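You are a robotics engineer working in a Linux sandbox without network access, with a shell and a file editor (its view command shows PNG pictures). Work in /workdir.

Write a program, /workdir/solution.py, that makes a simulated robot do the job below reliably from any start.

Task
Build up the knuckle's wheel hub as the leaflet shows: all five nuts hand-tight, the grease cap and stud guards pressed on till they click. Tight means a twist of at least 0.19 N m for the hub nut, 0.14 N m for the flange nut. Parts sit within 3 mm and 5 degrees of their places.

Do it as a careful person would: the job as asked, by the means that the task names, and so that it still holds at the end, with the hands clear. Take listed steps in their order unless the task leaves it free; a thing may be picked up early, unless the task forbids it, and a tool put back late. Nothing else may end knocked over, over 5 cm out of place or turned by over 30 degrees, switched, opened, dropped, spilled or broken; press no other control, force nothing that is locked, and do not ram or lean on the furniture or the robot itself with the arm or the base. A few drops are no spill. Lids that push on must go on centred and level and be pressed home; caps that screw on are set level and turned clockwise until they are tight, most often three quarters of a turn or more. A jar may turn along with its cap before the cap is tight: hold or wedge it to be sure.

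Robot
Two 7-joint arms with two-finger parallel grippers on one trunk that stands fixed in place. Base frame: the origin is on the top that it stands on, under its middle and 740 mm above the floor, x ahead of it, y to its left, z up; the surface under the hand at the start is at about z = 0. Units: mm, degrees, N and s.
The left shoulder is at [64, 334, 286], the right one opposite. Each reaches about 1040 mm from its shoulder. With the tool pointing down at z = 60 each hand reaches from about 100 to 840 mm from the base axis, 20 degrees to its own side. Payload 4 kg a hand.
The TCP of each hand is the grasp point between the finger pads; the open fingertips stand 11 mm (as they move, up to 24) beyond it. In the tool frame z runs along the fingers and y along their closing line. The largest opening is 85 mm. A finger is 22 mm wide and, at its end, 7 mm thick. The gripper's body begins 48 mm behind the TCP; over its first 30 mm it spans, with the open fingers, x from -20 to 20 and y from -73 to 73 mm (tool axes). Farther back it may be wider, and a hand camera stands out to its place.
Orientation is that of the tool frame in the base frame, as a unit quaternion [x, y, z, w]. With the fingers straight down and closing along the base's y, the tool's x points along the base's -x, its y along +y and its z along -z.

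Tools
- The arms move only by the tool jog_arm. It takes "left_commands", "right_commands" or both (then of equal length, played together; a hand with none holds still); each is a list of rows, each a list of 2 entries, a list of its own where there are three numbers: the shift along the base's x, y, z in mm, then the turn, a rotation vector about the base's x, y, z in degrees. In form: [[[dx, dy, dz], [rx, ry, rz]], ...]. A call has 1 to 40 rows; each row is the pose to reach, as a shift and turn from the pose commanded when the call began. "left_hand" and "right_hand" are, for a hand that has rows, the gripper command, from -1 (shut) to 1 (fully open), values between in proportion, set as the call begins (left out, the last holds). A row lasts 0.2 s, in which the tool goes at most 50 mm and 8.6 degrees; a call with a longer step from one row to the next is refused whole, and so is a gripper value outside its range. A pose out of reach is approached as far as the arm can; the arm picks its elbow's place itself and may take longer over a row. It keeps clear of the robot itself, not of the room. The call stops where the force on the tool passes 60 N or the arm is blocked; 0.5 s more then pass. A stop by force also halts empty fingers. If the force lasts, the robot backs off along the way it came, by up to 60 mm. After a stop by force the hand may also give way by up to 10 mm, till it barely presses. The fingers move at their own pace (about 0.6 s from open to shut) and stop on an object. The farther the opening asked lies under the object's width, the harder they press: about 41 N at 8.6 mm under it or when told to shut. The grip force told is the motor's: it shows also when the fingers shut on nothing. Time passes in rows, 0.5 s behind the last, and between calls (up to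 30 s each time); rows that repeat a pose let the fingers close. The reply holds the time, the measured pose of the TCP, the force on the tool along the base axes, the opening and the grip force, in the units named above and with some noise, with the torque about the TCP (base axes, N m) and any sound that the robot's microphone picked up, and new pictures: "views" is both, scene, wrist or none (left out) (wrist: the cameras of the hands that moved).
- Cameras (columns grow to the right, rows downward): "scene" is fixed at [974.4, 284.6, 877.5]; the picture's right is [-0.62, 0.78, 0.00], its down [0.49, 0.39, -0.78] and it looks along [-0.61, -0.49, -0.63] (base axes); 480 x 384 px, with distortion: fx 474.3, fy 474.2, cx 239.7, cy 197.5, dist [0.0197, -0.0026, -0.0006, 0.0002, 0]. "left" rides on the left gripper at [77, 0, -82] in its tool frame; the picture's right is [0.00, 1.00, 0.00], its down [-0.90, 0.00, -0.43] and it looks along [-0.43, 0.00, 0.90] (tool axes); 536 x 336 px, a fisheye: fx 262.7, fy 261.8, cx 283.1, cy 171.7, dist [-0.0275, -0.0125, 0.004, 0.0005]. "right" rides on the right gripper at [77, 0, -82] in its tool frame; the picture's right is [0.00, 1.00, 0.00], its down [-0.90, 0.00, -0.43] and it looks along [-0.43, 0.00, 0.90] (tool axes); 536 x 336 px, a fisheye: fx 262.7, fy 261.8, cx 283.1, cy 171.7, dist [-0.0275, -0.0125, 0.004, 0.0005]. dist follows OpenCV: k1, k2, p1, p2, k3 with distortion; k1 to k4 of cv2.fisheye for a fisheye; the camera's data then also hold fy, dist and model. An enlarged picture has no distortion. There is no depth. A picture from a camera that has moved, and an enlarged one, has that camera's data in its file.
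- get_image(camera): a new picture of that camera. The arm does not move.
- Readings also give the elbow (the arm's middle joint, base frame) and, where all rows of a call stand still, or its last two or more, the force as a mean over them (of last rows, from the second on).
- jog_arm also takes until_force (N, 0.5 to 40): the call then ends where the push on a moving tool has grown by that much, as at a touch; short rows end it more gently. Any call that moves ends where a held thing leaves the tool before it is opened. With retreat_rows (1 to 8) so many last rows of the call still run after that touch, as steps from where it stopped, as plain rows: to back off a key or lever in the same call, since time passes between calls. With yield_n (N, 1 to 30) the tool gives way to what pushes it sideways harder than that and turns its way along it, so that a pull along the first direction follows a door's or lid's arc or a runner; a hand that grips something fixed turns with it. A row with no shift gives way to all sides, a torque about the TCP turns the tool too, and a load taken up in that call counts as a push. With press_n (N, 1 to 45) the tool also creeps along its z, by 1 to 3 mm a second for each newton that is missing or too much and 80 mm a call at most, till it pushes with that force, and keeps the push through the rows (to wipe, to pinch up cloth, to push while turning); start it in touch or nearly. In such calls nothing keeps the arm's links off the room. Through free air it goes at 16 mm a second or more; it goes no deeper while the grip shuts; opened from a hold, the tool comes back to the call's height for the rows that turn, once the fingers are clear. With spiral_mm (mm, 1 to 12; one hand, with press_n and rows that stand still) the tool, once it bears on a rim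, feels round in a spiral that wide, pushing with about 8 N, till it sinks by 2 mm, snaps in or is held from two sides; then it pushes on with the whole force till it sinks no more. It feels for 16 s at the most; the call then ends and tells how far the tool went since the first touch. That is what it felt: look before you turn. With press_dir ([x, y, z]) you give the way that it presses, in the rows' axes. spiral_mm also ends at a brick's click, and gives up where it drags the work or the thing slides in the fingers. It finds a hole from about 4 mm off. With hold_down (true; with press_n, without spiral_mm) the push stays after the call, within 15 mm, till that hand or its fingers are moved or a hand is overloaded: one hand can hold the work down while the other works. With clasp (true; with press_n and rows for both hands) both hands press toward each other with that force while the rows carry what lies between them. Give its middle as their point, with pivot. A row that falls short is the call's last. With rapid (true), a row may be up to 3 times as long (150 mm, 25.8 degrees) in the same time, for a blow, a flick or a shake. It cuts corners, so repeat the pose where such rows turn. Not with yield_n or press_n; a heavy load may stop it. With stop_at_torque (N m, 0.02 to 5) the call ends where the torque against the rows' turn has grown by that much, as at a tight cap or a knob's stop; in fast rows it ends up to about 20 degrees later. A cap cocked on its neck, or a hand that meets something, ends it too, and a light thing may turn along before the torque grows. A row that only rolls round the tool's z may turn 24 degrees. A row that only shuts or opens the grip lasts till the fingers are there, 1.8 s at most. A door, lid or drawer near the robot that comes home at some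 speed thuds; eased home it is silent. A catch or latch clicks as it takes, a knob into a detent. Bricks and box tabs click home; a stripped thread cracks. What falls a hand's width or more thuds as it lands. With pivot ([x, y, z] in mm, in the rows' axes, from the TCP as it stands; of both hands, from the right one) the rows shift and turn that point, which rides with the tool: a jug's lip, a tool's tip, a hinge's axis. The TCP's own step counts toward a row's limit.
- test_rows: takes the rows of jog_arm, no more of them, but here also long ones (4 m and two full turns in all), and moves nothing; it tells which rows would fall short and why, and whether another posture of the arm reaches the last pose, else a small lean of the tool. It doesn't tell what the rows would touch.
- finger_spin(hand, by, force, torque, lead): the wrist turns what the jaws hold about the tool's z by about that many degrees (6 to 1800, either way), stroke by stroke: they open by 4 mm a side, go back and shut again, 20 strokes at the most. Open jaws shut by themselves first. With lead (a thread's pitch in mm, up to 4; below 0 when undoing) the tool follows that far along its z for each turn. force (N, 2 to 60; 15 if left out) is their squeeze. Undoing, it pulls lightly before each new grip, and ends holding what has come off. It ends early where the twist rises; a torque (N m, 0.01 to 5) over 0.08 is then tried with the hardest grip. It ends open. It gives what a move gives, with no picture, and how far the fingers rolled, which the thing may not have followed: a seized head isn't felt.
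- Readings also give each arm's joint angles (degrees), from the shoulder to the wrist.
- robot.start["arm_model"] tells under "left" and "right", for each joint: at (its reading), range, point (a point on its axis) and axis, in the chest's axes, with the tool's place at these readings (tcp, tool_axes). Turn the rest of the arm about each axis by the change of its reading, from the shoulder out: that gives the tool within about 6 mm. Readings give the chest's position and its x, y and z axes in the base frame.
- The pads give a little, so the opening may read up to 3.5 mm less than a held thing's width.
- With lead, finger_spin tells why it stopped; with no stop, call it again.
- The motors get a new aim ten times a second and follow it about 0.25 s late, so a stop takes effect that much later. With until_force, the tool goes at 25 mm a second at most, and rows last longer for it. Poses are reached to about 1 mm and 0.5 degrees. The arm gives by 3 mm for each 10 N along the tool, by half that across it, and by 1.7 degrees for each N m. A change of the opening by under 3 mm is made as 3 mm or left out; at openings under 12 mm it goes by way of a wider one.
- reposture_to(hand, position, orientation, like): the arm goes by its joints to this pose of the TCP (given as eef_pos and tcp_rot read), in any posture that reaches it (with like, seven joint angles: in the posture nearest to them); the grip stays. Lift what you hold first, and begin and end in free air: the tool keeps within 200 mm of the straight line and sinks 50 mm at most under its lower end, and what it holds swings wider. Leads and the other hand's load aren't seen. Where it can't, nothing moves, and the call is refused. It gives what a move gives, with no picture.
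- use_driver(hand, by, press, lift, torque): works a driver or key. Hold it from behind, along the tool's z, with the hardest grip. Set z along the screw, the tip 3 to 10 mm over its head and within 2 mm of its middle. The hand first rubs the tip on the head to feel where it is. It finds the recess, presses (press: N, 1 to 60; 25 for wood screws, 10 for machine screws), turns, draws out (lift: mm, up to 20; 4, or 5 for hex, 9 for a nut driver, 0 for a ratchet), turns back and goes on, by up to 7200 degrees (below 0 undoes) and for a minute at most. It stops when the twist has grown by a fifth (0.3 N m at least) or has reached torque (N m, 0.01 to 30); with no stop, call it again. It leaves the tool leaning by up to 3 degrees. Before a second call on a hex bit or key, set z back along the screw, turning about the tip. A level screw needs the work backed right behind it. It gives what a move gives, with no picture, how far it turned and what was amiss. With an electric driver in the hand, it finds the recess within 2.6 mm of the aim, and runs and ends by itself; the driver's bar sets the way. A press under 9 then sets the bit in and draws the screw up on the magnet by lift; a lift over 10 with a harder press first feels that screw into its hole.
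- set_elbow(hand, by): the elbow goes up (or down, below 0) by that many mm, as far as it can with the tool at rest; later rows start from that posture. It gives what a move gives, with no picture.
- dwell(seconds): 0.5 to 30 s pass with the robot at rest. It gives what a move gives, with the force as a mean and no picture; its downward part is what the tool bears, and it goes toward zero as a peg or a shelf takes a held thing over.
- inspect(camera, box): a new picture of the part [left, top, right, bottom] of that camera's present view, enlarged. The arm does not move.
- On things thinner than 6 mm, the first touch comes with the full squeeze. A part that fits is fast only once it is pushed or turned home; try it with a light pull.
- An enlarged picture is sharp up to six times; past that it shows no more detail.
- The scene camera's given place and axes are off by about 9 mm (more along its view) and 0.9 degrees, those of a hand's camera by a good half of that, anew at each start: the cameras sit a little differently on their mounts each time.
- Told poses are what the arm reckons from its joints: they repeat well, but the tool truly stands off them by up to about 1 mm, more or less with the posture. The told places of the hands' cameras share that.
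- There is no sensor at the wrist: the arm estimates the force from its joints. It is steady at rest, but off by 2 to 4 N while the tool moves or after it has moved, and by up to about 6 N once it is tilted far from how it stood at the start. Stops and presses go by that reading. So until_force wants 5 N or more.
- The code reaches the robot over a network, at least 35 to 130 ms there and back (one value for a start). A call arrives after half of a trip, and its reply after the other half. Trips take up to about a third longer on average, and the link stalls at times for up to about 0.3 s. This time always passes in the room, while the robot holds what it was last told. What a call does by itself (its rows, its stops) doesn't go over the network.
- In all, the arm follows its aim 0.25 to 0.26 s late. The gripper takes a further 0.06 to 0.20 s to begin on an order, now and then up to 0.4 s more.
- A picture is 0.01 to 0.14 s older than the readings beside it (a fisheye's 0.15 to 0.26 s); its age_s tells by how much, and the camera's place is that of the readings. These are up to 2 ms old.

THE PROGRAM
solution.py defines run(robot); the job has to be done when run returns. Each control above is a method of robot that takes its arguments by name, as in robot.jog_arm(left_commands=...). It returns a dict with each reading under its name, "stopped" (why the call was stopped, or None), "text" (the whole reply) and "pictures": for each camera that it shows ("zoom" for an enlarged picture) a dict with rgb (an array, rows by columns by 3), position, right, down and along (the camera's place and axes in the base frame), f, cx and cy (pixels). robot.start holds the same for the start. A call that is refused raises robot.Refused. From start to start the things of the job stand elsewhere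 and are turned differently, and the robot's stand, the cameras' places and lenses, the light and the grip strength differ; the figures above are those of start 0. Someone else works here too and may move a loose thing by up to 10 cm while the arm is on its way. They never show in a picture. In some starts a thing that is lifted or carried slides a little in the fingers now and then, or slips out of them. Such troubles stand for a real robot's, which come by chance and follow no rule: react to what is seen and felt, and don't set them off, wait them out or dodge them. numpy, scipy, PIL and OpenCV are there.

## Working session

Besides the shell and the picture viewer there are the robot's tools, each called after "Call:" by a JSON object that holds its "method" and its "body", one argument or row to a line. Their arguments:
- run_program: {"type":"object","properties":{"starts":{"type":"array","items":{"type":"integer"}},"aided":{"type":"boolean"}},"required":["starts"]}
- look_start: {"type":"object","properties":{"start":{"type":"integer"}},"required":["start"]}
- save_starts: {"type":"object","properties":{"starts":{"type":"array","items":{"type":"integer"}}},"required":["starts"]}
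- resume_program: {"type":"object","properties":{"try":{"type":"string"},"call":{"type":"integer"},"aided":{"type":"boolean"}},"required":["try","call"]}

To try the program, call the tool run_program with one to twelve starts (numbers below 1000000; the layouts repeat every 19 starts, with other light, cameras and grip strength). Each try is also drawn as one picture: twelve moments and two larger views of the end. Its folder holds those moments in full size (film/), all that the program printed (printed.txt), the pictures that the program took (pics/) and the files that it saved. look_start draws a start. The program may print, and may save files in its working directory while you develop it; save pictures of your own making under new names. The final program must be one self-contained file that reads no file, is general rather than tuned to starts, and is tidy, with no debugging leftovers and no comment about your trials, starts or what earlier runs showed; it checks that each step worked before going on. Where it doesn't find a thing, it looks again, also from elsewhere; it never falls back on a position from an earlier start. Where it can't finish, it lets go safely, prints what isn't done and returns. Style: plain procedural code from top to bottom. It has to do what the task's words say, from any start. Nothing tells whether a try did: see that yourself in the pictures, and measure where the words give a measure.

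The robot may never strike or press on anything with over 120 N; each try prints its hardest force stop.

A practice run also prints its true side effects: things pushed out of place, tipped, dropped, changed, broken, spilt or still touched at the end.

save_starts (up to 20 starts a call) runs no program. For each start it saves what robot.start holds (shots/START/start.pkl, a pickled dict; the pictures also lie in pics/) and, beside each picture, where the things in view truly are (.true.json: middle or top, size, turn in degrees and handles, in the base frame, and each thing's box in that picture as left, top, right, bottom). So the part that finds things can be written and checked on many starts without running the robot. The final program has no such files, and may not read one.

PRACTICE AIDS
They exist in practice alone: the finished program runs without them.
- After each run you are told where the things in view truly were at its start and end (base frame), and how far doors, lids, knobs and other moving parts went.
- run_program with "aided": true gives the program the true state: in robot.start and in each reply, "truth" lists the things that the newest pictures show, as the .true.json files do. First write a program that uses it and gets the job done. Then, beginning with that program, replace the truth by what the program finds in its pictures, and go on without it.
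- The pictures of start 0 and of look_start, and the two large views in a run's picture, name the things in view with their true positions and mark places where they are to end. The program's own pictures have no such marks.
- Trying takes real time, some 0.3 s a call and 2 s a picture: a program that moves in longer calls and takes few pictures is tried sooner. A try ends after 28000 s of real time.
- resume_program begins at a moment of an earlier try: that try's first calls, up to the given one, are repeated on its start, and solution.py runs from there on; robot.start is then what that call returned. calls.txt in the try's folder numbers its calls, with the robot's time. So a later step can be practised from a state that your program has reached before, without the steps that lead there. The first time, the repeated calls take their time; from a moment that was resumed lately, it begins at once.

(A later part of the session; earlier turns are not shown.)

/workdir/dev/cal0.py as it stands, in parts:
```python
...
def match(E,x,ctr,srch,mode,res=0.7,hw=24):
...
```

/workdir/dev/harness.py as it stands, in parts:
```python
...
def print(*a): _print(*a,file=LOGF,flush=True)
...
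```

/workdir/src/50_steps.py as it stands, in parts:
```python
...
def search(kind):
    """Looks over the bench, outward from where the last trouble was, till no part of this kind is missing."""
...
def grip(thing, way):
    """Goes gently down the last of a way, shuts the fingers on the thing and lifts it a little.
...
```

```bash
cd /workdir; cat dev/ev.sh dev/tr.sh dev/pics.py; cat dev/core.py; cat /tmp/sub.py /tmp/p.py /tmp/cp.py; ls runs | tail -30; ls runs/021_start21 | head -30
```

```text
#!/bin/bash
# ev.sh run... : events per step
for r in "$@"; do echo "== $r"; python3 - /workdir/runs/$r/trace.txt <<'PY'
import sys,re
out=[];cur=None
for l in open(sys.argv[1]):
    m=re.match(r'=== step (\d+) call (\d+) wall \d+ ?(.*)',l)
    if m: cur=[f'{m[1]} {m[3]} @{m[2]}:']; out.append(cur); continue
    if cur is None:
        cur=['prep']; out.append(cur)
    if 'PICK' in l: cur.append('p')
    if l.startswith('Going on'):
        t=l.split(': ',1)[1].strip()
        cur.append('SLIP' if 'left the tool' in t else '['+re.sub(r'the (bush|sensor|shield|bearing|flange nut|seal|hub nut|hub|washer|cap|guard) ?','',t)[:42]+']')
    if 'REFUSED' in l: cur.append('REFUSED')
    if 'thud' in l: cur.append('thud')
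    if 'spiral' in l: cur.append('s')
    if re.match(r'\d+ jog_ar L',l) and 'L' not in cur[-1:]: cur.append('L')
    if 'ONSEAT' in l:
        m=re.search(r'array\(\[(.*)\]\)\) q (.*)',l); cur.append('('+','.join(x.strip() for x in m[1].split(','))+')' if m else '(none)')
for c in out:
    if len(c)>3 or (len(c)==3 and c[1]!='p'): print('  ',' '.join(c)[:600])
PY
done
#!/bin/bash
# tr.sh run [from-pattern] [to-pattern]
sed -n "/${2:-.}/,/${3:-NEVER}/p" /workdir/runs/$1/trace.txt | grep -v "^ .*File\|^  *[~^]" | sed "s/the force on the tool changed by as much as was asked.*/FORCE/; s/ (right hand)//; s/'right_hand'/rh/; s/jog_ar/j/; s/  */ /g; s/\[ /[/g; s/ \]/]/g" | cut -c1-190
exec(open('/workdir/dev/core.py').read())
run=sys.argv[1]; ims=[]; ns=list(map(int,sys.argv[2:]))
for n in ns:
    v=RV(run,n); ims.append(overlay(v,[(dict(SHAPES[k],sunk=-1),b) for k,a,b in v['fits']],1))
sheet(ims,'/tmp/s.png',min(3,len(ims)),.75 if len(ims)>2 else 1,ns)
import glob,sys,pickle,time,json
sys.path.insert(0,'/workdir/dev')
exec(''.join(open(f).read() for f in sorted(glob.glob('/workdir/src/*.py'))))
from sheet import sheet
np.set_printoptions(precision=2,suppress=True,linewidth=170)
NOM=frame([77,0,-82],Rot.from_matrix(np.array([[0,1,0],[-.9033,0,-.429],[-.429,0,.9033]]).T).as_matrix())
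def mount_from(x): return NOM@frame(x[:3],Rot.from_rotvec(x[3:6],degrees=True).as_matrix())
def mount_to(M):
    D=np.linalg.inv(NOM)@M; return np.r_[D[:3,3],Rot.from_matrix(D[:3,:3]).as_rotvec(degrees=True)]
world["mount"]=mount_from([0.87,5.43,-3.4,-0.53,0.72,-0.43])
def V(e):
    s=e['state'];h=e['hand']
    return make_view(e['pic'],frame(s[h+'_eef_pos'],Rot.from_quat(s[h+'_tcp_rot']).as_matrix()),s[h+'_opening'])
def L(run): return [e for e in pickle.load(open(glob.glob(f'/workdir/runs/{run}*/log.pkl')[0],'rb')) if e['box'] is not None]
def overlay(v,items,scale=1,mask=None,crop=None):
    im=cv2.resize((255*(v['rgb']/255.)**.8).astype(np.uint8),None,fx=scale,fy=scale,interpolation=cv2.INTER_CUBIC)
    if mask is not None:
        m=cv2.resize(mask.astype(np.uint8),None,fx=scale,fy=scale,interpolation=cv2.INTER_NEAREST)
        im[cv2.morphologyEx(m,cv2.MORPH_GRADIENT,np.ones((2,2)))>0]=(0,160,255)
    U=[]
    for sh,P in items:
        sh=SHAPES[sh] if isinstance(sh,str) else sh
        p,t,_=visible_edges(v,sh,P,np.zeros_like(v['fingers']) if mask is None else mask)
        for u in project(v,placed(P,p)):
            q=np.round((u+.5)*scale-.5).astype(int); U.append(q); im[q[1]:q[1]+1+(scale>1),q[0]:q[0]+1+(scale>1)]=(255,0,0) if sh.get('colour') not in('red','bronze') else (0,255,0)
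    if crop and U:
        U=np.array(U); c=(U.min(0)+U.max(0))//2; r=int((U.max(0)-U.min(0)).max()*.56)
        im=cv2.resize(cv2.getRectSubPix(im,(2*r,2*r),(float(c[0]),float(c[1]))),(crop,crop),interpolation=cv2.INTER_AREA)
    return im
def pr(P):
    return np.r_[P[:3,3],heading(P[:3,0]),angle_between(P[:3,2],Z)]
from load import load
def V6(p):
    R=Rot.from_matrix(np.array([p[k] for k in('right','down','along')]).T).as_matrix()
    return make_view(p,frame(p['position'],R)@np.linalg.inv(NOM),85)
TR={'shield':[upright(255,-596.5,0,-2)],'bearing':[upright(405,-465,0,-82)],'seal':[upright(410,-659)],'hub':[upright(409,-74,0,98)],'washer':[upright(215,85,12)],
 'bush':[upright(485,-288),upright(80,-175)],'sensor':[upright(195,176)],'flange nut':[upright(158,-145,0,40),upright(244,10,0,-170),upright(294,-160,0,-123),upright(450,162,0,-13)],
 'hub nut':[upright(314,173,0,-91)],'cap':[upright(420,-288)],'guard':[upright(281,-61),upright(373,92)]}
def part_views():
    out={}
    vs=[V6(p) for p in load('006').values() if p['rgb'].shape[0]==536]+[V(e) for e in L('007') if e['pic']['rgb'].shape[0]==536]
    for v in vs:
        for k,Ps in TR.items():
            for P in Ps:
                u=project(v,placed(P,SHAPES[k]['hull']))
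                if u.min()>-40 and u.max()<576 and np.ptp(u,axis=0).max()>150: out.setdefault(k,[]).append((v,P))
    return out
NAMES={'splash shield':'shield','bearing unit':'bearing','grease seal':'seal','wheel hub':'hub','hub washer':'washer','guide bush':'bush','speed sensor':'sensor','flange nut':'flange nut','hub nut':'hub nut','grease cap':'cap','stud guard':'guard'}
def true_parts(s):
    out=[]
    for t in json.load(open(f'/workdir/shots/{s%19}/pics/000_scene.true.json'))['things']:
        k=NAMES[t['name']]; R=turn(Z,t['yaw'])
        out.append((k,frame(np.array(t['centre'])-R@SHAPES[k]['middle'],R),t['tilt']))
    return out
def survey_views(s,run='013',tags=('S',)):
    E=[e for e in pickle.load(open(f'/workdir/runs/{run}_start{s}/log.pkl','rb'))]
    world['mount']=E[0]['mount']; world['knuckle']=E[0]['K']
    return [V(e) for e in E if e['tag'] in tags]
def report(s,verbose=False):
    T=true_parts(s); used=set(); msg=[]; errs=[]
    for k,P,tilt in T:
        c=placed(P,SHAPES[k]['middle']); m=[(np.linalg.norm(placed(t['pose'],SHAPES[k]['middle'])-c),i) for i,t in enumerate(things) if t['kind']==k]
        if not m or min(m)[0]>12: msg.append(f'MISS {k} {c.round()}'); continue
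        d,i=min(m); used.add(i); tl=angle_between(things[i]['pose'][:3,2],Z); errs.append(things[i]['score'])
        if abs(tl-tilt)>8 or (d>3 and k!='shield'): msg.append(f'OFF {k} {c.round()} d{d:.1f} tilt {tl:.0f}/{tilt} s{things[i]["score"]:.2f}')
    rest=[t for i,t in enumerate(things) if i not in used]
    msg.append('fix '+' '.join(f"{t['kind']}:{t['score']:.2f}" for t in rest if t['kind'] in FIXTURES))
    g=[t for t in rest if t['kind']=='guard']
    msg.append('guards '+' '.join(f"{t['pose'][:2,3].round()}/{angle_between(t['pose'][:3,2],Z):.0f}" for t in g))
    for t in rest:
        if t['kind'] not in FIXTURES+('guard',): msg.append(f"EXTRA {t['kind']} {t['pose'][:3,3].round()} tilt {angle_between(t['pose'][:3,2],Z):.0f} s{t['score']:.2f}")
    print(s,'minscore %.2f'%min(errs),' | '.join(msg))
SEATS=[('bush',upright(90,64,205)),('bush',upright(90,-64,205)),
 ('sensor',frame([-41,87,237],turn(Z,114.5)@turn(Y,31))@upright(0,0,-19)),('shield',upright(0,0,229,90)),('bearing',upright(0,0,206,90))]+[('flange nut',upright(x,y,237)) for x,y in STUDS]+[('seal',upright(0,0,250)),('hub',upright(0,0,208)),('washer',upright(0,0,272)),('hub nut',upright(0,0,275)),('cap',upright(0,0,270))]+[('guard',upright(x,y,262)) for x,y in WHEEL_STUDS]
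TILTED={0:('bush',None),2:('sensor',None),9:('hub',None),11:('hub',None),12:('hub',None)}
def load_layout(s):
    things.clear(); fitted.clear()
    if s in (0,1,2,6,8,9,11,12):
        try: things[:]=pickle.load(open(f'/tmp/things{s}.pkl','rb')); survey_views(s,tags=())
        except FileNotFoundError:
            learn_wood(survey_views(s,tags=('K0',))[0])
            for v in survey_views(s): take_stock(v)
            pickle.dump(things,open(f'/tmp/things{s}.pkl','wb'))
        return
    dy=50 if s==17 else 0; world['knuckle']=upright(315,-300+dy)
    for k,P,t in true_parts(s):
        if k=='shield': P=shield_true(s)
        things.append(dict(kind=k,pose=P))
    for k,P in (('rack',upright(325,-35+dy)),('washer rest',upright(215,85+dy)),('hub holder',upright(215,-65+dy))): things.append(dict(kind=k,pose=P))
def shield_true(s):
    return [P for k,P,t in true_parts(s) if k=='shield'][0]
def RV(run,n):
    e=[v for v in pickle.load(open(f'/workdir/runs/{run}/views.pkl','rb')) if v['n']==n][0]
    world['mount']=e['mount']
    v=make_view(dict(rgb=cv2.imread(f'/workdir/runs/{run}/v{n:04d}.png')[...,::-1].copy(),f=e['f'],cx=e['centre'][0],cy=e['centre'][1]),e['tool'],e['opening']); v['fits']=e['fits']; return v
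def sub(p,pairs):
    p='/workdir/'+p
    s=open(p).read()
    for a,b in pairs:
        assert s.count(a)>=1,(p,a)
        s=s.replace(a,b)
    open(p,'w').write(s)
def between(p,a,b,new):
    p='/workdir/'+p
    s=open(p).read(); i=s.index(a); j=s.index(b,i) if b else len(s)
    open(p,'w').write(s[:i]+new+s[j:])
exec(open('/workdir/dev/core.py').read())
for s in map(int,sys.argv[1:]):
    load_layout(s); out=[]; T0=time.time()
    for kind,seat in STEPS:
        seat=world['knuckle']@seat
        c=[t for t in things if t['kind']==kind]
        if not c: continue
        t0=time.time()
        for t in c:
            way=plan_pick(t,seat,lambda g:True)
            if way: break
        forget(t)
        if way is None: out.append(f"**{kind} {t['pose'][:2,3].round()} NONE**")
        else:
            held=np.linalg.inv(way[0])@t['pose']; t1=time.time()
            w2,st,c2=way_in(kind,seat,held,surroundings(),arm_terms(way[0])[5])
            if w2 is None: out.append(f'**{kind} relay**')
            else:
                r=plan_carry(kind,held,way[3:],st@upright(0,0,hover_height(seat))@np.linalg.inv(held)); p=np.array([q[:3,3] for q in r])
                a=angle_between(held[:3,2],-Z)
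                if a>26 or len(r)>40 or p[:,2].max()>385 or time.time()-t0>8: out.append(f"{kind}{t['pose'][:2,3].round().astype(int)} a{a:.0f} n{len(r)} z{p[:,2].max():.0f} x{p[:,0].max():.0f} {t1-t0:.0f}+{time.time()-t1:.0f}s")
        fitted.append(dict(kind=kind,pose=seat))
    print(s,'%.0fs'%(time.time()-T0),' | '.join(out),flush=True)
exec(open('/tmp/why.py').read().replace("__name__=='__main__'","False"))
def load_cp(run,k):
    s=pickle.load(open(f'/workdir/runs/{run}/cp{k:02d}.pkl','rb')); world.update(s['world']); things[:]=s['things']; fitted[:]=s['fitted']
def why2(t):
    global upto
    upto=lambda *a:(t,None); why('',t['kind'],(0,0))
012_start1
013_start0
013_start1
013_start11
013_start12
013_start2
013_start6
013_start8
013_start9
014_start1
014_start6
015_start6
016_start6
017_start6
018_start6
019_start6
020_start20
020_start21
020_start22
020_start23
020_start24
020_start26
020_start27
020_start28
020_start30
020_start31
021_start21
021_start24
021_start30
021_start31
calls.txt
cp00.pkl
cp01.pkl
cp02.pkl
cp03.pkl
cp04.pkl
cp05.pkl
cp06.pkl
cp07.pkl
cp08.pkl
cp09.pkl
cp10.pkl
cp11.pkl
cp12.pkl
cp13.pkl
cp14.pkl
cp15.pkl
cp16.pkl
cp17.pkl
film
film.png
pics
printed.txt
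solution.py
trace.txt
v0005.png
v0007.png
v0009.png
v0011.png
v0013.png
```

View /workdir/start0/pics/000_scene.png

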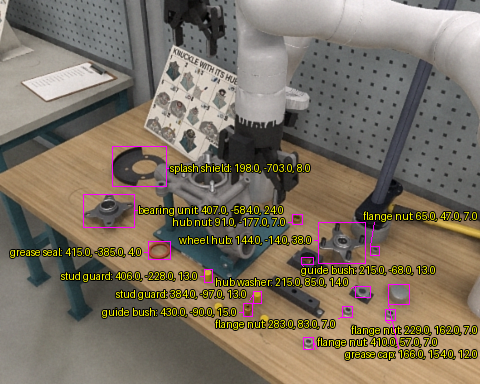

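```bash
cd /workdir; dev/ev.sh 021_start21 021_start24 021_start30 021_start31; dev/tr.sh 021_start21 "=== step 10" "=== step 13" | head -190
```

```text
== 021_start21
   2 sensor @96: p s (0.1,3.4,4.8)
   5 flange nut @159: p (10.3,0.8,1.6) (0.7,1.2,1.2)
   6 flange nut @191: p (10.6,1.3,0.9) (2.2,0.9,1.2)
   7 flange nut @224: p (10.2,0.3,1.) (0.1,1.8,0.9)
   8 flange nut @255: p [is no longer where it was] p s (9.9,2.2,1.) (0.8,0.7,1.2)
   9 seal @293: p thud SLIP (none) p (0.2,3.7,0.6)
   10 hub @332: p [is no longer where it was] p (2.4,1.9,1.4)
   11 washer @359: p p [is not in the fingers] p [is not in the fingers] p [is not in the fingers] p s s (-1.,1.8,1.2)
   12 hub nut @440: p [has slipped out] SLIP p thud SLIP (none) p thud (none) p (8.4,2.5,0.1) (-0.3,2.5,1.9)
   13 cap @538: (2.8,1.8,0.6) p (-0.4,1.8,0.7)
   15 guard @583: p thud SLIP (none) p [is not in the fingers] (none) p s (1.9,0.5,3.)
   16 guard @645: p s (1.8,1.9,2.7)
   17 guard @669: [there is no way to grasp ] [there is no way to grasp ] [there is no way to grasp ] [there is no way to grasp ] [there is no way to grasp ] [there is no way to grasp ] [there is no way to grasp ]
== 021_start24
   2 sensor @97: p [is no longer where it was] p s (-0.2,2.,4.7)
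   5 flange nut @162: p (10.4,0.1,1.1) (0.7,0.1,0.4)
   6 flange nut @193: p (8.1,0.5,0.3) (-2.1,1.3,0.8)
   7 flange nut @224: p (10.6,0.2,1.4) (-0.3,0.8,0.7)
   8 flange nut @254: p (10.4,0.7,1.1) (0.9,0.4,0.3)
   10 hub @306: p (3.7,0.3,0.2) p (3.4,0.4,0.3)
   11 washer @343: p p [is not in the fingers] p [is not in the fingers] p [is not in the fingers] p [is not in the fingers] p s s s [does not go onto its seat] (5.,2.2,1.3) p [is not in the fingers] (2.4,1.7,1.2)
   12 hub nut @453: p (none) [no hub nut is to be seen] (none) [no hub nut is to be seen] (none) [no hub nut is to be seen] (none) [no hub nut is to be seen] (none) [no hub nut is to be seen] (none) [no hub nut is to be seen] (none) [no hub nut is to be seen] (none) [no hub nut is to be seen] (none) [no hub nut is to be seen] (none) [no hub nut is to be seen] (none) [no hub nut is to be seen] (none) [no hub nut is to be seen] (none) [no hub nut is to be seen] (none) [no hub nut is to be seen]
== 021_start30
   0 bush @57: p SLIP p s s (1.7,1.3,0.7)
   1 bush @110: p [does not lie as it seemed] p p (0.4,1.4,0.6)
   2 sensor @147: p p (-0.2,3.,4.9)
   3 shield @180: p s s (1.1,0.5,0.1)
   5 flange nut @231: p (11.3,0.2,0.7) (3.1,1.1,1.4)
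   6 flange nut @263: p (10.1,0.3,1.) (0.9,0.7,0.5)
   7 flange nut @294: p [is no longer where it was] p SLIP (none) p (9.8,0.5,0.9) (1.6,0.4,0.8)
   8 flange nut @348: p (9.8,0.4,0.7) (1.1,0.2,0.5)
   10 hub @399: p [the fingers touched something at ] SLIP p p [there is no way to grasp ] [there is no way to grasp ] [there is no way to grasp ] [there is no way to grasp ] [there is no way to grasp ]
== 021_start31
   2 sensor @96: L p s (-0.6,2.9,4.6)
   3 shield @145: p [stopped in row 23 (right hand): the arm wa] (none) p (2.5,0.6,0.4)
   4 bearing @184: p s (0.1,0.4,0.7)
   5 flange nut @206: p (10.5,0.5,1.) (0.3,1.3,1.1)
   6 flange nut @236: p (11.3,0.4,1.2) (0.3,0.4,0.5)
   7 flange nut @267: p thud SLIP (none) p s (9.9,0.1,1.) (-1.9,1.3,2.3)
   8 flange nut @323: p p (8.6,0.6,0.9) (-1.6,1.,1.9)
   10 hub @396: p [is no longer where it was] p s s s [does not go onto its seat] (none) p [is no longer where it was] (none) p s s s [does not go onto its seat] (none) p [is no longer where it was] (none) p SLIP (none) p s s s [does not go onto its seat] (none) p [is no longer where it was] (none) p SLIP (none) p s s s [does not go onto its seat] SLIP (none) p (none) p (none) p (none) p
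=== step 10 call 332 wall 1377 hub
333 j 2 t1258 [376.2 -202.9 430.8] F [-0.9 0.9 -0.6] op 65.5 0 q3 -9 
 PICK hub [233.5 -59.6 1.2] yaw -5.4 axis [0.1 0.1] tilt 0 slant 20 askew 20
334 repost 0 t1266 [176.9 -67.9 430.2] F [-0.3 -0.5 -1.1] op 65.5 0 q3 -8 
335 j 13 {rh: 0.32} t1269 [203.8 -59.2 168.1] F [-1.3 0.7 -0.9] op 55.5 0 q3 -16 
336 look
 GONE hub [233.5 -59.6 1.2]
Going on after trouble with the hub: the hub is no longer where it was
337 j 12 t1273 [176.8 -67.9 430.1] F [-1.5 0.5 -1.4] op 55.5 0 q3 -12 
338 j 12 t1276 [314.6 -11.4 430.3] F [-1.2 0.4 -0.8] op 55.5 0 q3 1 
339 j 4 t1278 [299. -90.6 360.] F [-1.1 1.2 0.2] op 55.5 0 q3 1 
340 look
 NEW hub [232.5 -59.3 2.1] tilt 0 s 1.67
 PICK hub [232.5 -59.3 2.1] yaw -5.4 axis [0.1 0.1] tilt 0 slant 20 askew 20
341 j 3 t1281 [314.3 -10. 430.] F [-0.4 0.3 -0.1] op 55.5 0 q3 0 
342 j 12 t1284 [176.8 -68.9 430.1] F [0. 0.5 -0.5] op 55.5 0 q3 -12 
343 j 13 {rh: 0.32} t1287 [203. -58.3 168.7] F [-0.3 0.3 0.4] op 55.5 0 q3 -16 
344 look
345 j 4 t1291 [220.1 -54.8 108.9] F [-0.4 1. 1.5] op 55.5 0 q3 -11 
346 j 6 {'until_force': 14} t1294 [230.9 -56.7 79.7] F [-1.2 0.8 1.] op 55.5 0 q3 -6 
347 j 1 {rh: -1.0} t1295 [230.9 -56.5 79.7] F [-1.6 0.4 1.9] op 45.9 23 q3 -6 
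348 j 3 t1296 [228.7 -56.7 81.1] F [-1.6 0.2 -7.9] op 45.9 23 q3 -6 
349 look
 INHAND hub shift [-0.7 -0.2 0.2] turn [0.4 -1.1 0.4] rel [-82.5 143.1 3.6] yaw -5.5 axis [-1.3 0.3] q 0.55
350 j 24 t1302 [313.4 -200.8 378.3] F [-0.4 0.6 -5.8] op 45.9 23 q3 7 
351 look
 TRUTH wheel hub [316.0, -201.0, 337.0] 180.0 1 [298.0, 375.0]
 INHAND hub shift [-0.7 0. 0.1] turn [0. -0.8 0.2] rel [1.3 -0.7 300.9] yaw -0.3 axis [-0.8 0.3] q 0.53
352 j 2 t1303 [312.9 -199.7 378.] F [-1.1 0.5 -6.1] op 45.9 23 q3 8 
353 j 23 {'until_force': 10} t1309 [312.8 -200.3 291.7] F [-0.7 0.3 -5.6] op 45.9 23 q3 8 stopped in row 23: FORCE
354 look
 TRUTH wheel hub [315.0, -200.0, 250.0] -180.0 0 [212.0, 288.0]
 INHAND hub shift [-0.9 -0.1 0.2] turn [0.1 -1. -0.1] rel [0.8 0.4 214.4] yaw 0.3 axis [-1.1 -0.1] q 0.51
355 j 1 {rh: 0.27} t1310 [312.9 -200.2 291.9] F [-0.5 0.8 -0.7] op 53.6 0 q3 8 
356 j 9 t1312 [251.8 -169.6 430.5] F [-0.5 0.1 -1.2] op 53.6 0 q3 9 
357 j 26 t1318 [375.8 -203.7 429.6] F [-1.1 0.9 -0.4] op 53.6 0 q3 12 
358 j 4 t1320 [320.7 -202.5 367.9] F [-0.6 0. 0.3] op 53.6 0 q3 11 
359 look
 TRUTH wheel hub [315.0, -200.0, 250.0] -180.0 0 [212.0, 288.0]
 ONSEAT hub ('[-1.9 0.5 214.4] yaw 0.0 axis [1.3 0.6]', array([2.4, 1.9, 1.4])) q 0.59
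=== step 11 call 359 wall 1438 washer
360 j 3 t1321 [375.8 -203.5 431.1] F [-1.7 -0.3 -1.1] op 53.6 0 q3 12 
 PICK washer [215.1 186.4 11.6] yaw -0.0 axis [-0. 0.] tilt 0 slant 0 askew 0
361 repost 0 t1325 [251.3 99.8 430.2] F [-0.6 0.2 -1.5] op 53.6 0 q3 -2 
362 j 16 {rh: -0.01} t1329 [222.6 172.1 124.3] F [-0.9 0.2 0.3] op 41.4 0 q3 -4 
363 look
364 j 5 t1332 [216.3 184.6 54.6] F [-0.9 0.5 -0.8] op 41.4 0 q3 -4 
365 j 2 t1332 [216.1 186.5 54.1] F [-0.8 0.4 -1.] op 41.4 0 q3 -4 
366 j 3 {'until_force': 14} t1334 [216.7 185.4 33.9] F [-0.3 1.3 0.9] op 41.4 0 q3 -4 
367 j 1 {rh: -1.0} t1336 [216.7 185.9 35.6] F [-0.6 0.6 3.6] op 31.8 23 q3 -4 
368 j 3 t1337 [216.6 185.3 63.] F [-1.1 0.8 -1.9] op 31.8 23 q3 -4 
369 look
 INHAND washer shift [-1.3 0.1 -1.1] turn [-0. -0.5 -0.] rel [-98.5 384.1 40.4] yaw 0.1 axis [-0.2 0.3] q 0.65
370 j 9 t1340 [334.5 241.8 52.6] F [-0.4 0.4 0.2] op 31.8 23 q3 -4 
371 j 8 {'until_force': 8} t1342 [335.5 240.9 23.8] F [-2.5 -1.5 5.] op 31.8 23 q3 -4 
372 j 1 {rh: -0.06} t1343 [335.5 240.8 23.8] F [-1.6 0.2 0.5] op 40.0 0 q3 -4 
373 j 23 t1348 [263.5 92.7 427.4] F [-0.3 1.3 -1.6] op 40.0 0 q3 -7 
 PICK washer [335.6 239.6 1.2] yaw 0.0 axis [0. 0.] tilt 0 slant 0 askew 0
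374 j 5 t1350 [264.8 93.8 429.3] F [-0.9 -0.4 -1.] op 40.0 0 q3 1 
375 j 17 {rh: -0.01} t1354 [325.1 216.4 113.3] F [-1.1 0.2 -0.1] op 42.9 0 q3 0 
376 look
377 j 5 t1357 [334.8 239.7 45.3] F [-0.4 -0.6 -0.5] op 42.9 0 q3 0 
378 j 2 t1358 [335.9 239.8 43.8] F [-1. 0.6 -0.7] op 42.9 0 q3 0 
379 j 3 {'until_force': 14} t1359 [334.9 239. 23.8] F [-0.9 0.4 0.1] op 42.9 0 q3 0 
380 j 1 {rh: -1.0} t1361 [336.4 239.5 27.1] F [0.7 0.2 5.1] op 0.0 13 q3 0 
381 j 1 {rh: -0.01} t1362 [336. 239.4 26.9] F [-0.3 0.1 -0.9] op 42.2 0 q3 -1 
Going on after trouble with the washer: the washer is not in the fingers
382 j 23 t1368 [263.7 92.9 427.5] F [0. 1.8 -1.5] op 42.2 0 q3 -3 
383 j 3 t1369 [353.1 37.9 429.9] F [-1.2 1.3 -1.6] op 42.2 0 q3 0 
384 j 4 t1370 [410. 110.3 390.] F [-1.9 -0.3 -0.8] op 42.2 0 q3 3 
385 look
 NEW washer [342. 239.5 -0.5] tilt 0 s 1.89
 PICK washer [342. 239.5 -0.5] yaw -0.0 axis [-0. 0.] tilt 0 slant 0 askew 0
386 j 3 t1374 [351.4 37.3 430.8] F [-0.5 1.5 -0.3] op 42.2 0 q3 2 
387 j 3 t1375 [269.3 91.6 429.8] F [-0.4 -0.6 -0.1] op 42.2 0 q3 -1 
388 j 17 {rh: -0.01} t1379 [330.4 216.4 114.] F [-0.7 0.2 0.2] op 42.2 0 q3 -1 
389 look
390 j 5 t1381 [340.1 236.7 43.8] F [-1.1 0.1 -0.8] op 42.2 0 q3 -1 
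391 j 3 {'until_force': 14} t1382 [339.3 236.1 23.8] F [-1.6 1.2 0.8] op 42.2 0 q3 -1 
392 j 1 {rh: -1.0} t1384 [338.8 238. 27.1] F [-1.4 0.9 4.] op 0.0 14 q3 -1 
393 j 1 {rh: -0.01} t1385 [339. 237.6 26.9] F [-0.3 0.4 -1.] op 42.2 0 q3 -1 
Going on after trouble with the washer: the washer is not in the fingers
394 j 23 t1390 [269.2 90.4 427.9] F [0.2 -0.1 -0.9] op 42.2 0 q3 -4 
395 j 3 t1392 [352.4 37.5 429.3] F [-0.7 -0.4 -1.7] op 42.2 0 q3 0 
396 j 4 t1393 [410. 110.8 390.] F [-1.3 0.3 -0.6] op 42.2 0 q3 2 
397 look
 NEW washer [341.1 240.3 -0.5] tilt 0 s 1.90
 PICK washer [341.1 240.3 -0.5] yaw -0.0 axis [-0. 0.] tilt 0 slant 0 askew 0
398 j 3 t1396 [352.2 37.2 431.1] F [0.2 1. -1.2] op 42.2 0 q3 1 
399 j 4 t1398 [268.5 92.3 429.5] F [-0.6 -0.5 -2.2] op 42.2 0 q3 -6 
400 j 17 {rh: -0.01} t1402 [329. 216.3 113.5] F [-1.2 -0.1 -0.1] op 42.2 0 q3 -4 
401 look
402 j 7 t1404 [340.9 237.4 43.9] F [-0.6 0.4 -0.1] op 42.2 0 q3 -1 
403 j 3 {'until_force': 14} t1406 [341.1 237.9 24.7] F [-0.4 0.3 0.] op 42.2 0 q3 -1 
404 j 1 {rh: -1.0} t1407 [341.9 238.3 27.1] F [0.4 0.6 2.9] op 0.0 13 q3 -1 
405 j 1 {rh: -0.01} t1408 [340.4 237.3 24.9] F [-0.7 1.7 -1.8] op 42.2 0 q3 -1 
Going on after trouble with the washer: the washer is not in the fingers
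406 j 23 t1414 [268. 91.5 430.4] F [-0.9 1. -1.5] op 42.2 0 q3 -1 
407 j 3 t1415 [353.2 37.8 429.8] F [-2. 0. -1.1] op 42.2 0 q3 2 
408 j 4 t1416 [409.7 109.8 390.] F [-1. 0.4 -0.4] op 42.2 0 q3 2 
409 look
 NEW washer [343.4 239.7 -0.5] tilt 0 s 1.90
 PICK washer [343.4 239.7 -0.5] yaw -0.0 axis [-0. 0.] tilt 0 slant 0 askew 0
410 j 3 t1420 [352.3 37.8 430.6] F [-0.4 0.6 -0.5] op 42.2 0 q3 1 
411 j 4 t1421 [269.3 90.9 430.] F [-0.5 0.7 -0.4] op 42.2 0 q3 -2 
412 j 17 {rh: -0.01} t1425 [332.9 217. 113.2] F [-1.7 0.6 -0.9] op 42.2 0 q3 -3 
413 look
414 j 7 t1428 [342.8 236.3 44.7] F [-1. 0.5 -1.9] op 42.2 0 q3 1 
415 j 2 t1428 [344.2 237.6 43.9] F [-0.5 0.9 -0.2] op 42.2 0 q3 1 
416 j 3 {'until_force': 14} t1430 [342.8 236.3 23.9] F [-0.1 0.8 0.1] op 42.2 0 q3 2 
417 j 1 {rh: -1.0} t1432 [343.3 236.8 24.1] F [-1.4 0.3 -0.4] op 31.8 23 q3 2 
418 j 3 t1433 [344. 237.5 54.9] F [-0.4 0.4 -1.1] op 31.8 23 q3 1 
419 look
 INHAND washer shift [-1.8 0. -0.9] turn [-0.1 -1.6 -0.1] rel [28. 436.6 31.1] yaw 0.7 axis [0.7 1.7] q 0.54
420 j 26 t1439 [314.4 -200.7 322.9] F [-0.8 0.8 -0.5] op 31.8 23 q3 15 
421 look
 TRUTH hub washer [315.0, -200.0, 301.0] 42.0 2 [299.0, 303.0]
 INHAND washer shift [0. 0.1 0.] turn [0.1 0.8 0.] rel [-0.6 -0.6 299.1] yaw -45.1 axis [-0.7 -0.3] q 0.64
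422 j 2 t1440 [315.6 -199.9 323.8] F [-1.3 0.8 -0.4] op 31.8 23 q3 15 
423 j 7 {'until_force': 10} t1442 [315.4 -199.8 302.7] F [-0.5 0.4 0.3] op 31.8 23 q3 15 stopped in row 7: FORCE
424 look
 TRUTH hub washer [316.0, -200.0, 281.0] 42.0 1 [279.0, 282.0]
 INHAND washer shift [-0.1 -0. -0.1] turn [0.1 -1.3 0.1] rel [-0.1 0.3 279.] yaw -45.2 axis [1.3 0.1] q 0.54
425 j 2 {'press_n': 12, 'spiral_mm': 4, 'press_dir': [-0.0, -0.0, -1.0]} t1449 [313. -200.6 302.5] F [0.6 0.1 0.6] op 31.4 23 q3 14 the right tool went since the first touch: [-2.4, -0.7, 0.
426 j 2 {'until_force': 10} t1450 [313. -200.5 302.5] F [-0.5 -0.3 0.8] op 31.4 23 q3 14 stopped in row 2: FORCE
427 look
 TRUTH hub washer [314.0, -200.0, 280.0] 36.0 1 [279.0, 282.0]
 INHAND washer shift [0.4 -0. 0.3] turn [-0. -1. -0.1] rel [-1.6 -0.3 278.5] yaw -46.2 axis [1.1 0.3] q 0.51
428 j 2 t1451 [312.6 -200.6 324.] F [-0.9 0.2 -1.7] op 31.4 22 q3 14 
429 look
 TRUTH hub washer [314.0, -200.0, 302.0] 36.0 1 [300.0, 304.0]
 INHAND washer shift [0.1 0.1 0.1] turn [-0. 1.3 -0.1] rel [-1.8 -0.4 299.9] yaw -46.2 axis [-0.3 0.] q 0.67
430 j 2 t1452 [314.8 -200.3 324.2] F [-1.3 0.5 -1.5] op 31.4 23 q3 14 
431 j 7 {'until_force': 10} t1454 [314.4 -200.5 302.7] F [-1.3 0.5 1.3] op 31.4 23 q3 14 stopped in row 7: FORCE
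432 look
 TRUTH hub washer [316.0, -200.0, 281.0] 37.0 1 [279.0, 282.0]
 INHAND washer shift [-0. -0. 0.] turn [0. -1.5 0.] rel [-0.1 -0.2 278.6] yaw -45.3 axis [1.2 0.3] q 0.59
433 j 2 {'press_n': 12, 'spiral_mm': 4, 'press_dir': [-0.0, -0.0, -1.0]} t1471 [313. -202.1 302.4] F [-0.1 0.1 9.3] op 31.8 23 q3 13 the right tool went since the first touch: [-1.6, -1.6, -
434 j 2 {'until_force': 10} t1472 [312.7 -202. 302.5] F [0. 2.9 0.] op 31.8 23 q3 13 stopped in row 2: FORCE
435 look
 TRUTH hub washer [315.0, -201.0, 280.0] 32.0 1 [279.0, 282.0]
 INHAND washer shift [0. 0.1 0.7] turn [-0. -2.9 -0.] rel [-1.8 -1.4 277.7] yaw -47.4 axis [4.3 0.] q 0.52
436 j 1 {rh: -0.06} t1473 [311.1 -201.8 302.7] F [-0.6 0.4 -0.3] op 40.0 0 q3 13 
437 j 6 t1475 [306.2 -203.9 430.1] F [-1.6 0.6 -2.] op 40.0 0 q3 11 
438 j 3 t1476 [375.3 -203. 429.3] F [-1.2 1.3 -0.7] op 40.0 0 q3 15 
439 j 3 t1478 [320.8 -203.4 396.6] F [-0.8 -0.5 -0.4] op 40.0 0 q3 14 
440 look
 TRUTH hub washer [315.0, -200.0, 277.0] 32.0 0 [276.0, 279.0]
 ONSEAT washer ('[-1.8 -0. 275.] yaw -0.0 axis [-0.9 -0.8]', array([-1. , 1.8, 1.2])) q 0.62
=== step 12 call 440 wall 1669 hub nut
441 j 2 t1479 [375.6 -202.2 430.] F [-1.2 0.5 -0.2] op 40.0 0 q3 14 
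 PICK hub nut [48.4 81.5 -0.5] yaw 37.2 axis [-0. 0.] tilt 0 slant 20 askew 20
442 repost 0 t1482 [251.1 99.7 430.5] F [-0.5 0.7 -1.4] op 40.0 0 q3 -1 
443 j 18 {rh: -0.15} t1486 [79.7 91.7 110.7] F [-1.2 0.2 0.6] op 35.9 0 q3 -10 
444 look
445 j 5 t1489 [50.9 84.2 47.2] F [-2. 0.9 -0.4] op 35.9 0 q3 -10 
446 j 3 {'until_force': 14} t1490 [49.7 84.6 27.] F [-0.6 1.4 0.2] op 35.9 0 q3 -10 
447 j 1 {rh: -1.0} t1491 [49.7 84.6 27.1] F [-0.6 1.4 0.4] op 24.1 22 q3 -10 
448 j 3 t1492 [50.6 84.8 58.1] F [-0.9 0.9 -1.8] op 21.8 3 q3 -11 
Going on after trouble with the hub nut: the hub nut has slipped out
449 j 21 t1493 [50.5 84.7 57.7] F [-1.3 1.1 -1.9] op 0.0 19 q3 -11 stopped in row 1: the held thing left the tool
Going on after trouble with the hub nut: stopped in row 1: the held thing left the tool; the commanded pose is now the measured one
450 j 21 t1498 [251.6 99.6 430.2] F [-1.7 0.9 -0.6] op 0.0 19 q3 -4 
451 j 4 t1499 [251.1 99.2 430.1] F [-0.2 1.6 -0.6] op 0.0 19 q3 -9 
452 j 4 t1500 [169.8 129.9 400.1] F [-0.4 0.3 -0.4] op 0.0 19 q3 -13 
453 look
 NEW hub nut [46.1 81.1 -0.5] tilt 0 s 1.87
 PICK hub nut [46.1 81.1 -0.5] yaw 20.0 axis [0. -0.] tilt 0 slant 20 askew 20
454 j 3 t1504 [251.2 99.6 429.7] F [-1.4 -0.5 -0.8] op 0.0 19 q3 -10 
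455 j 5 t1506 [251. 99.3 430.4] F [-0.1 0.5 0.1] op 0.0 19 q3 -2 
456 j 18 {rh: -0.15} t1510 [77.6 91.3 111.] F [-1.4 0.3 -0.8] op 35.9 0 q3 -9 
457 look
458 j 5 t1512 [49.3 84. 47.5] F [-1.6 1.1 -0.1] op 35.9 0 q3 -11 
459 j 3 {'until_force': 14} t1514 [49.8 84.4 26.6] F [-0.8 -0.1 0.2] op 35.9 0 q3 -11 
460 j 1 {rh: -1.0} t1515 [49.8 84.5 26.7] F [-1. 0.4 1.] op 24.1 23 q3 -11 
461 j 3 t1516 [49.2 84.3 57.4] F [-0.7 1.2 -1.1] op 24.1 23 q3 -11 
462 look
 INHAND hub nut shift [-2.5 0.1 -0.2] turn [-0. -0.7 -0.2] rel [-271. 277.9 30.6] yaw 19.4 axis [0.5 0.5] q 0.65
463 j 26 t1521 [255.9 -116.3 314.9] F [-1.7 0.7 -1.7] op 0.0 18 q3 7 heard: thud | stopped in row 21: the held thing left the tool
Going on after trouble with the hub nut: stopped in row 21: the held thing left the tool; the commanded pose is now the measured one
464 j 13 t1525 [444.8 -235.4 430.5] F [-1.2 0.2 -1.1] op 0.0 19 q3 16 
465 repost 0 t1526 [374.6 -202.5 430.4] F [0.6 1. -1.1] op 0.0 19 q3 1 
466 j 3 t1527 [321.4 -202.9 403.8] F [-0.8 0.1 -1.5] op 0.0 18 q3 1 
467 look
 ONSEAT hub nut None q 0.25
468 j 2 t1528 [375.4 -203. 430.4] F [-0.8 0.6 -0.3] op 0.0 19 q3 1 
469 repost 0 t1532 [314.6 -10.5 430.4] F [-0.2 -0.8 -0.7] op 0.0 18 q3 -3 
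470 j 4 t1533 [299.3 -91.3 359.8] F [-0.4 1. -0.9] op 0.0 18 q3 -2 
471 look
 NEW hub nut [202.9 -90.5 9.] tilt 0 s 1.76
```

```bash
cd /workdir; grep -h -A3 "spiral" runs/02[01]_*/trace.txt | grep -o "the right tool went.*" | sed 's/the right tool went since the first touch: //' | cut -c1-150 | sort | awk -F']' '{print $2}' | sort | uniq -c; echo; dev/tr.sh 021_start21 "=== step 12" "=== step 13" | sed -n '50,125p' | grep -v "look$" | cut -c1-170
```

```text
     22 
      1  | heard: snap | stopped in row 2 (right hand): it sank and bears again, or is held from two sides
    122  | stopped in row 2 (right hand): it sank and bears again, or is held from two sides

479 j 3 t1548 [203.5 -88.6 71.2] F [-0.2 0.7 -0.7] op 24.1 23 q3 -7 
 INHAND hub nut shift [-1.4 0.1 -0.9] turn [-0.2 -1.2 -0.7] rel [-109.9 109.1 37.7] yaw 26.3 axis [-0.2 0.5] q 0.60
481 j 20 t1554 [314.6 -198.1 333.9] F [-0.7 1. 0.1] op 24.1 23 q3 1 
 TRUTH hub nut [315.0, -197.0, 309.0] -121.0 1 [302.0, 316.0]
 INHAND hub nut shift [0.1 0. -0.1] turn [0. 1.5 -0.1] rel [0.3 -0.2 300.5] yaw 0.2 axis [-0. -1.1] q 0.66
483 j 2 t1555 [314.5 -196.4 332.8] F [-0.6 0.6 -0.5] op 24.1 23 q3 1 
484 j 2 t1556 [314. -197.7 333.6] F [-0.2 0.4 -0.8] op 24.1 23 q3 0 
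485 j 4 {'until_force': 10} t1558 [313.9 -197.4 322.6] F [-0.3 1.9 0.8] op 24.1 23 q3 0 stopped in row 4: FORCE
 TRUTH hub nut [314.0, -197.0, 297.0] -120.0 1 [290.0, 304.0]
 INHAND hub nut shift [-0.1 0. -0.] turn [-0.1 -0.5 -0.1] rel [-0.3 -0.4 289.3] yaw 0.3 axis [-0.3 0.8] q 0.66
487 j 1 {rh: -0.2} t1559 [313.9 -197.4 322.6] F [-0.1 1.7 0.4] op 34.4 0 q3 0 
488 j 5 t1560 [315. -150.1 430.1] F [-0.5 -0.8 -1.7] op 34.4 0 q3 1 heard: thud
489 j 13 t1563 [375.4 -203.8 430.1] F [-1.3 0.7 -0.4] op 34.4 0 q3 8 
490 j 3 t1564 [320.6 -202. 404.1] F [-1. -0.3 0.1] op 34.4 0 q3 7 
 ONSEAT hub nut None q 0.29
492 j 2 t1566 [375.8 -203.3 430.4] F [-1.4 0.7 -1.6] op 34.4 0 q3 7 
493 repost 0 t1569 [314.3 -10.7 430.5] F [-0.3 -0.1 -0.8] op 34.4 0 q3 -2 
494 j 4 t1570 [299.4 -90.7 360.2] F [-0.8 1.2 0.4] op 34.4 0 q3 -2 
496 j 3 t1572 [314.2 -10.5 430.2] F [-1.2 -0.5 0.] op 34.4 0 q3 -3 
497 j 5 t1574 [179.9 -90.5 429.6] F [0.9 0.7 -0.9] op 34.4 0 q3 -8 
498 j 2 t1575 [180.6 -89.8 399.9] F [-0.9 0.7 0.1] op 34.4 0 q3 -8 
500 j 1 t1576 [179.8 -90.3 430.7] F [-1.1 0.7 -0.6] op 34.4 0 q3 -8 
501 repost 0 t1581 [287.6 -225.5 430.1] F [-0.9 1.6 -0.6] op 34.4 0 q3 3 
502 j 4 t1582 [189.1 -269.6 399.8] F [0.9 0.1 -0.3] op 34.4 0 q3 0 
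504 j 3 t1584 [286.7 -225.4 431.] F [-0.9 0. -1.] op 34.4 0 q3 0 
505 j 10 t1587 [429.8 -60.2 429.2] F [-0.6 0.9 -0.4] op 34.4 0 q3 -2 
506 j 2 t1588 [430.3 -59.9 400.5] F [-1. 0.6 -0.1] op 34.4 0 q3 -2 
 NEW hub nut [246.2 130.6 -0.] tilt 0 s 1.79
 PICK hub nut [246.2 130.6 -0.] yaw 31.5 axis [-0. 0.] tilt 0 slant 0 askew 0
508 j 1 t1591 [430.1 -60.3 430.] F [-0.6 -0.1 -1.7] op 34.4 0 q3 -2 
509 repost 0 t1594 [252.2 99.1 430.1] F [-0.2 1.1 -0.9] op 34.4 0 q3 -2 
510 j 16 {rh: -0.15} t1598 [246.3 125.7 118.2] F [-0.9 0.6 -0.2] op 37.4 0 q3 -2 
512 j 8 t1601 [246.1 129.9 44.7] F [-0.9 0. 0.3] op 37.4 0 q3 -3 
513 j 3 {'until_force': 14} t1602 [245.8 130.6 24.6] F [-0.8 0. -0.1] op 37.4 0 q3 -3 
514 j 1 {rh: -1.0} t1603 [245.8 130.7 24.7] F [-0.9 -0.1 0.2] op 24.1 23 q3 -3 
515 j 3 t1604 [245.1 129.8 54.7] F [-0.4 -0.4 -1.6] op 24.1 23 q3 -4 
 INHAND hub nut shift [-1.8 0.1 -1.4] turn [0.1 -1. -0.6] rel [-70.9 328. 29.1] yaw 34.2 axis [0.5 0.9] q 0.70
517 j 24 t1610 [316. -199.5 326.] F [0.3 0.6 0.1] op 24.1 23 q3 18 
 TRUTH hub nut [316.0, -199.0, 308.0] 164.0 1 [301.0, 315.0]
 INHAND hub nut shift [-0. 0. 0.] turn [0.1 -0.2 -0.4] rel [-0.1 0.1 300.4] yaw -14.6 axis [0.3 0.4] q 0.73
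519 j 2 t1611 [315.8 -199.5 325.5] F [-1.1 1.1 -0.9] op 24.1 23 q3 18 
520 j 4 {'until_force': 10} t1613 [314.9 -200.2 312.3] F [-3.3 -0.5 4.9] op 24.1 23 q3 18 
 TRUTH hub nut [315.0, -200.0, 294.0] 164.0 0 [288.0, 301.0]
 INHAND hub nut shift [-0.4 0.1 -0.2] turn [0.1 -0.8 1.3] rel [-1.4 -0.4 286.9] yaw -16.3 axis [0.7 -0.2] q 0.68
522 j 1 {rh: -0.2} t1615 [314.9 -200.2 312.2] F [-0.9 0.8 -0.5] op 34.4 0 q3 18 
523 j 5 t1616 [312.1 -200.4 429.] F [-0.4 0.4 -1.4] op 34.4 0 q3 17 
524 repost 0 t1618 [375.6 -203. 430.3] F [-0.8 0.1 -1.1] op 34.4 0 q3 4 
525 j 3 t1619 [320.6 -203.2 404.1] F [-0.3 -0.6 -0.1] op 34.4 0 q3 4 
 TRUTH hub nut [315.0, -200.0, 294.0] 164.0 0 [288.0, 301.0]
 ONSEAT hub nut ('[-2.5 -0.3 287.4] yaw -16.1 axis [-0.1 -0.1]', array([8.4, 2.5, 0.1])) q 0.71
527 j 2 t1621 [375.7 -202.4 430.] F [-1.2 0.5 -1.8] op 34.4 0 q3 4 
528 j 5 t1622 [313.5 -200.7 429.7] F [0.5 -0.2 -0.4] op 34.4 0 q3 0 
529 j 5 {rh: -0.18} t1624 [314.9 -201. 329.4] F [-1.2 1. -0.7] op 34.4 0 q3 0 
530 j 2 t1625 [314. -200.2 327.9] F [-0.7 -0.3 -0.7] op 34.4 0 q3 0 
531 j 4 {'until_force': 12} t1626 [314.3 -200.1 315.7] F [-1.5 -0.2 -0.1] op 34.4 0 q3 0 
532 finger 0 {'by': 1080, 'lead': 1.5, 'torque': 0.3} t1688 [314.7 -200.7 312.9] F [-0.2 0.7 -0.8] op 40.3 0 q3 -12 fingers rolled: 870.0 | strokes: 6
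533 finger 0 {'by': 1080, 'lead': 1.5, 'torque': 0.3} t1760 [314.3 -200.4 308.6] F [-0.8 -0.5 -0.3] op 37.4 0 q3 -17 fingers rolled: 910.0 | strokes: 6
534 finger 0 {'by': 1080, 'lead': 1.5, 'torque': 0.3} t1810 [314.5 -200.7 306.6] F [-0.9 0.3 -1.4] op 37.4 0 q3 -11 fingers rolled: 399.0 | strokes: 5 | stopped: the twis
535 j 8 t1812 [313.8 -200.8 431.1] F [-0.4 0.7 -1.6] op 37.4 0 q3 -12 
536 j 5 t1813 [375.8 -202.8 429.8] F [-1.3 0.6 -0.2] op 37.4 0 q3 -10 
537 j 3 t1815 [320.8 -202.7 403.5] F [-0.2 0. -1.1] op 37.4 0 q3 -10 
 TRUTH hub nut [315.0, -200.0, 285.0] 146.0 0 [279.0, 292.0]
```

```bash
cd /workdir; cat > /tmp/slips.py <<'E'
import re,glob,numpy as np
for f in sorted(glob.glob('/workdir/runs/02[01]_*/trace.txt')):
    L=open(f).read().split('\n'); kind=None; last=None; grip=None
    for i,l in enumerate(L):
        m=re.match(r'=== step \d+ call \d+ wall \d+ ?(.*)',l)
        if m: kind=m[1]
        m=re.match(r'(\d+) jog_ar L?(\d+) .*?t(\d+) \[(.*?)\]',l)
        if m:
            p=np.array(m[4].split(),float); t=int(m[3])
            if "-1.0}" in l: grip=(t,p)
            if 'left the tool' in l and grip:
                r=re.search(r'row (\d+)',l)
                print(f.split('/')[-2],kind,'dt',t-grip[0],'moved',round(np.linalg.norm(p-grip[1])),'row',r and r[1],'of',m[2],p)
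E
python3 /tmp/slips.py
```

```text
020_start24 bush dt 1 moved 30 row 3 of 3 [ 468.8 -143.    76.1]
020_start30 sensor dt 1 moved 29 row 3 of 3 [ 263.8 -191.2  282. ]
021_start21 seal dt 4 moved 187 row 9 of 25 [ 372.  -507.1  153.9]
021_start21 hub nut dt 2 moved 31 row 1 of 21 [50.5 84.7 57.7]
021_start21 hub nut dt 6 moved 407 row 21 of 26 [ 255.9 -116.3  314.9]
021_start21 guard dt 5 moved 295 row 13 of 20 [271.8 -34.2 260.8]
021_start30 bush dt 2 moved 30 row 3 of 3 [383.1   8.5  76.3]
021_start30 flange nut dt 3 moved 134 row 6 of 30 [350.4 142.9 113.1]
021_start30 hub dt 37 moved 639 row 4 of 23 [285.8 -90.4  78.5]
021_start31 flange nut dt 5 moved 139 row 9 of 35 [ 174.1 -102.5  166.5]
021_start31 hub dt 2 moved 32 row 3 of 3 [ 323.  -613.1   91.4]
021_start31 hub dt 2 moved 29 row 3 of 3 [ 353.2 -580.6   87.7]
021_start31 hub dt 89 moved 63 row 21 of 21 [ 384.6 -610.2  105.3]
```

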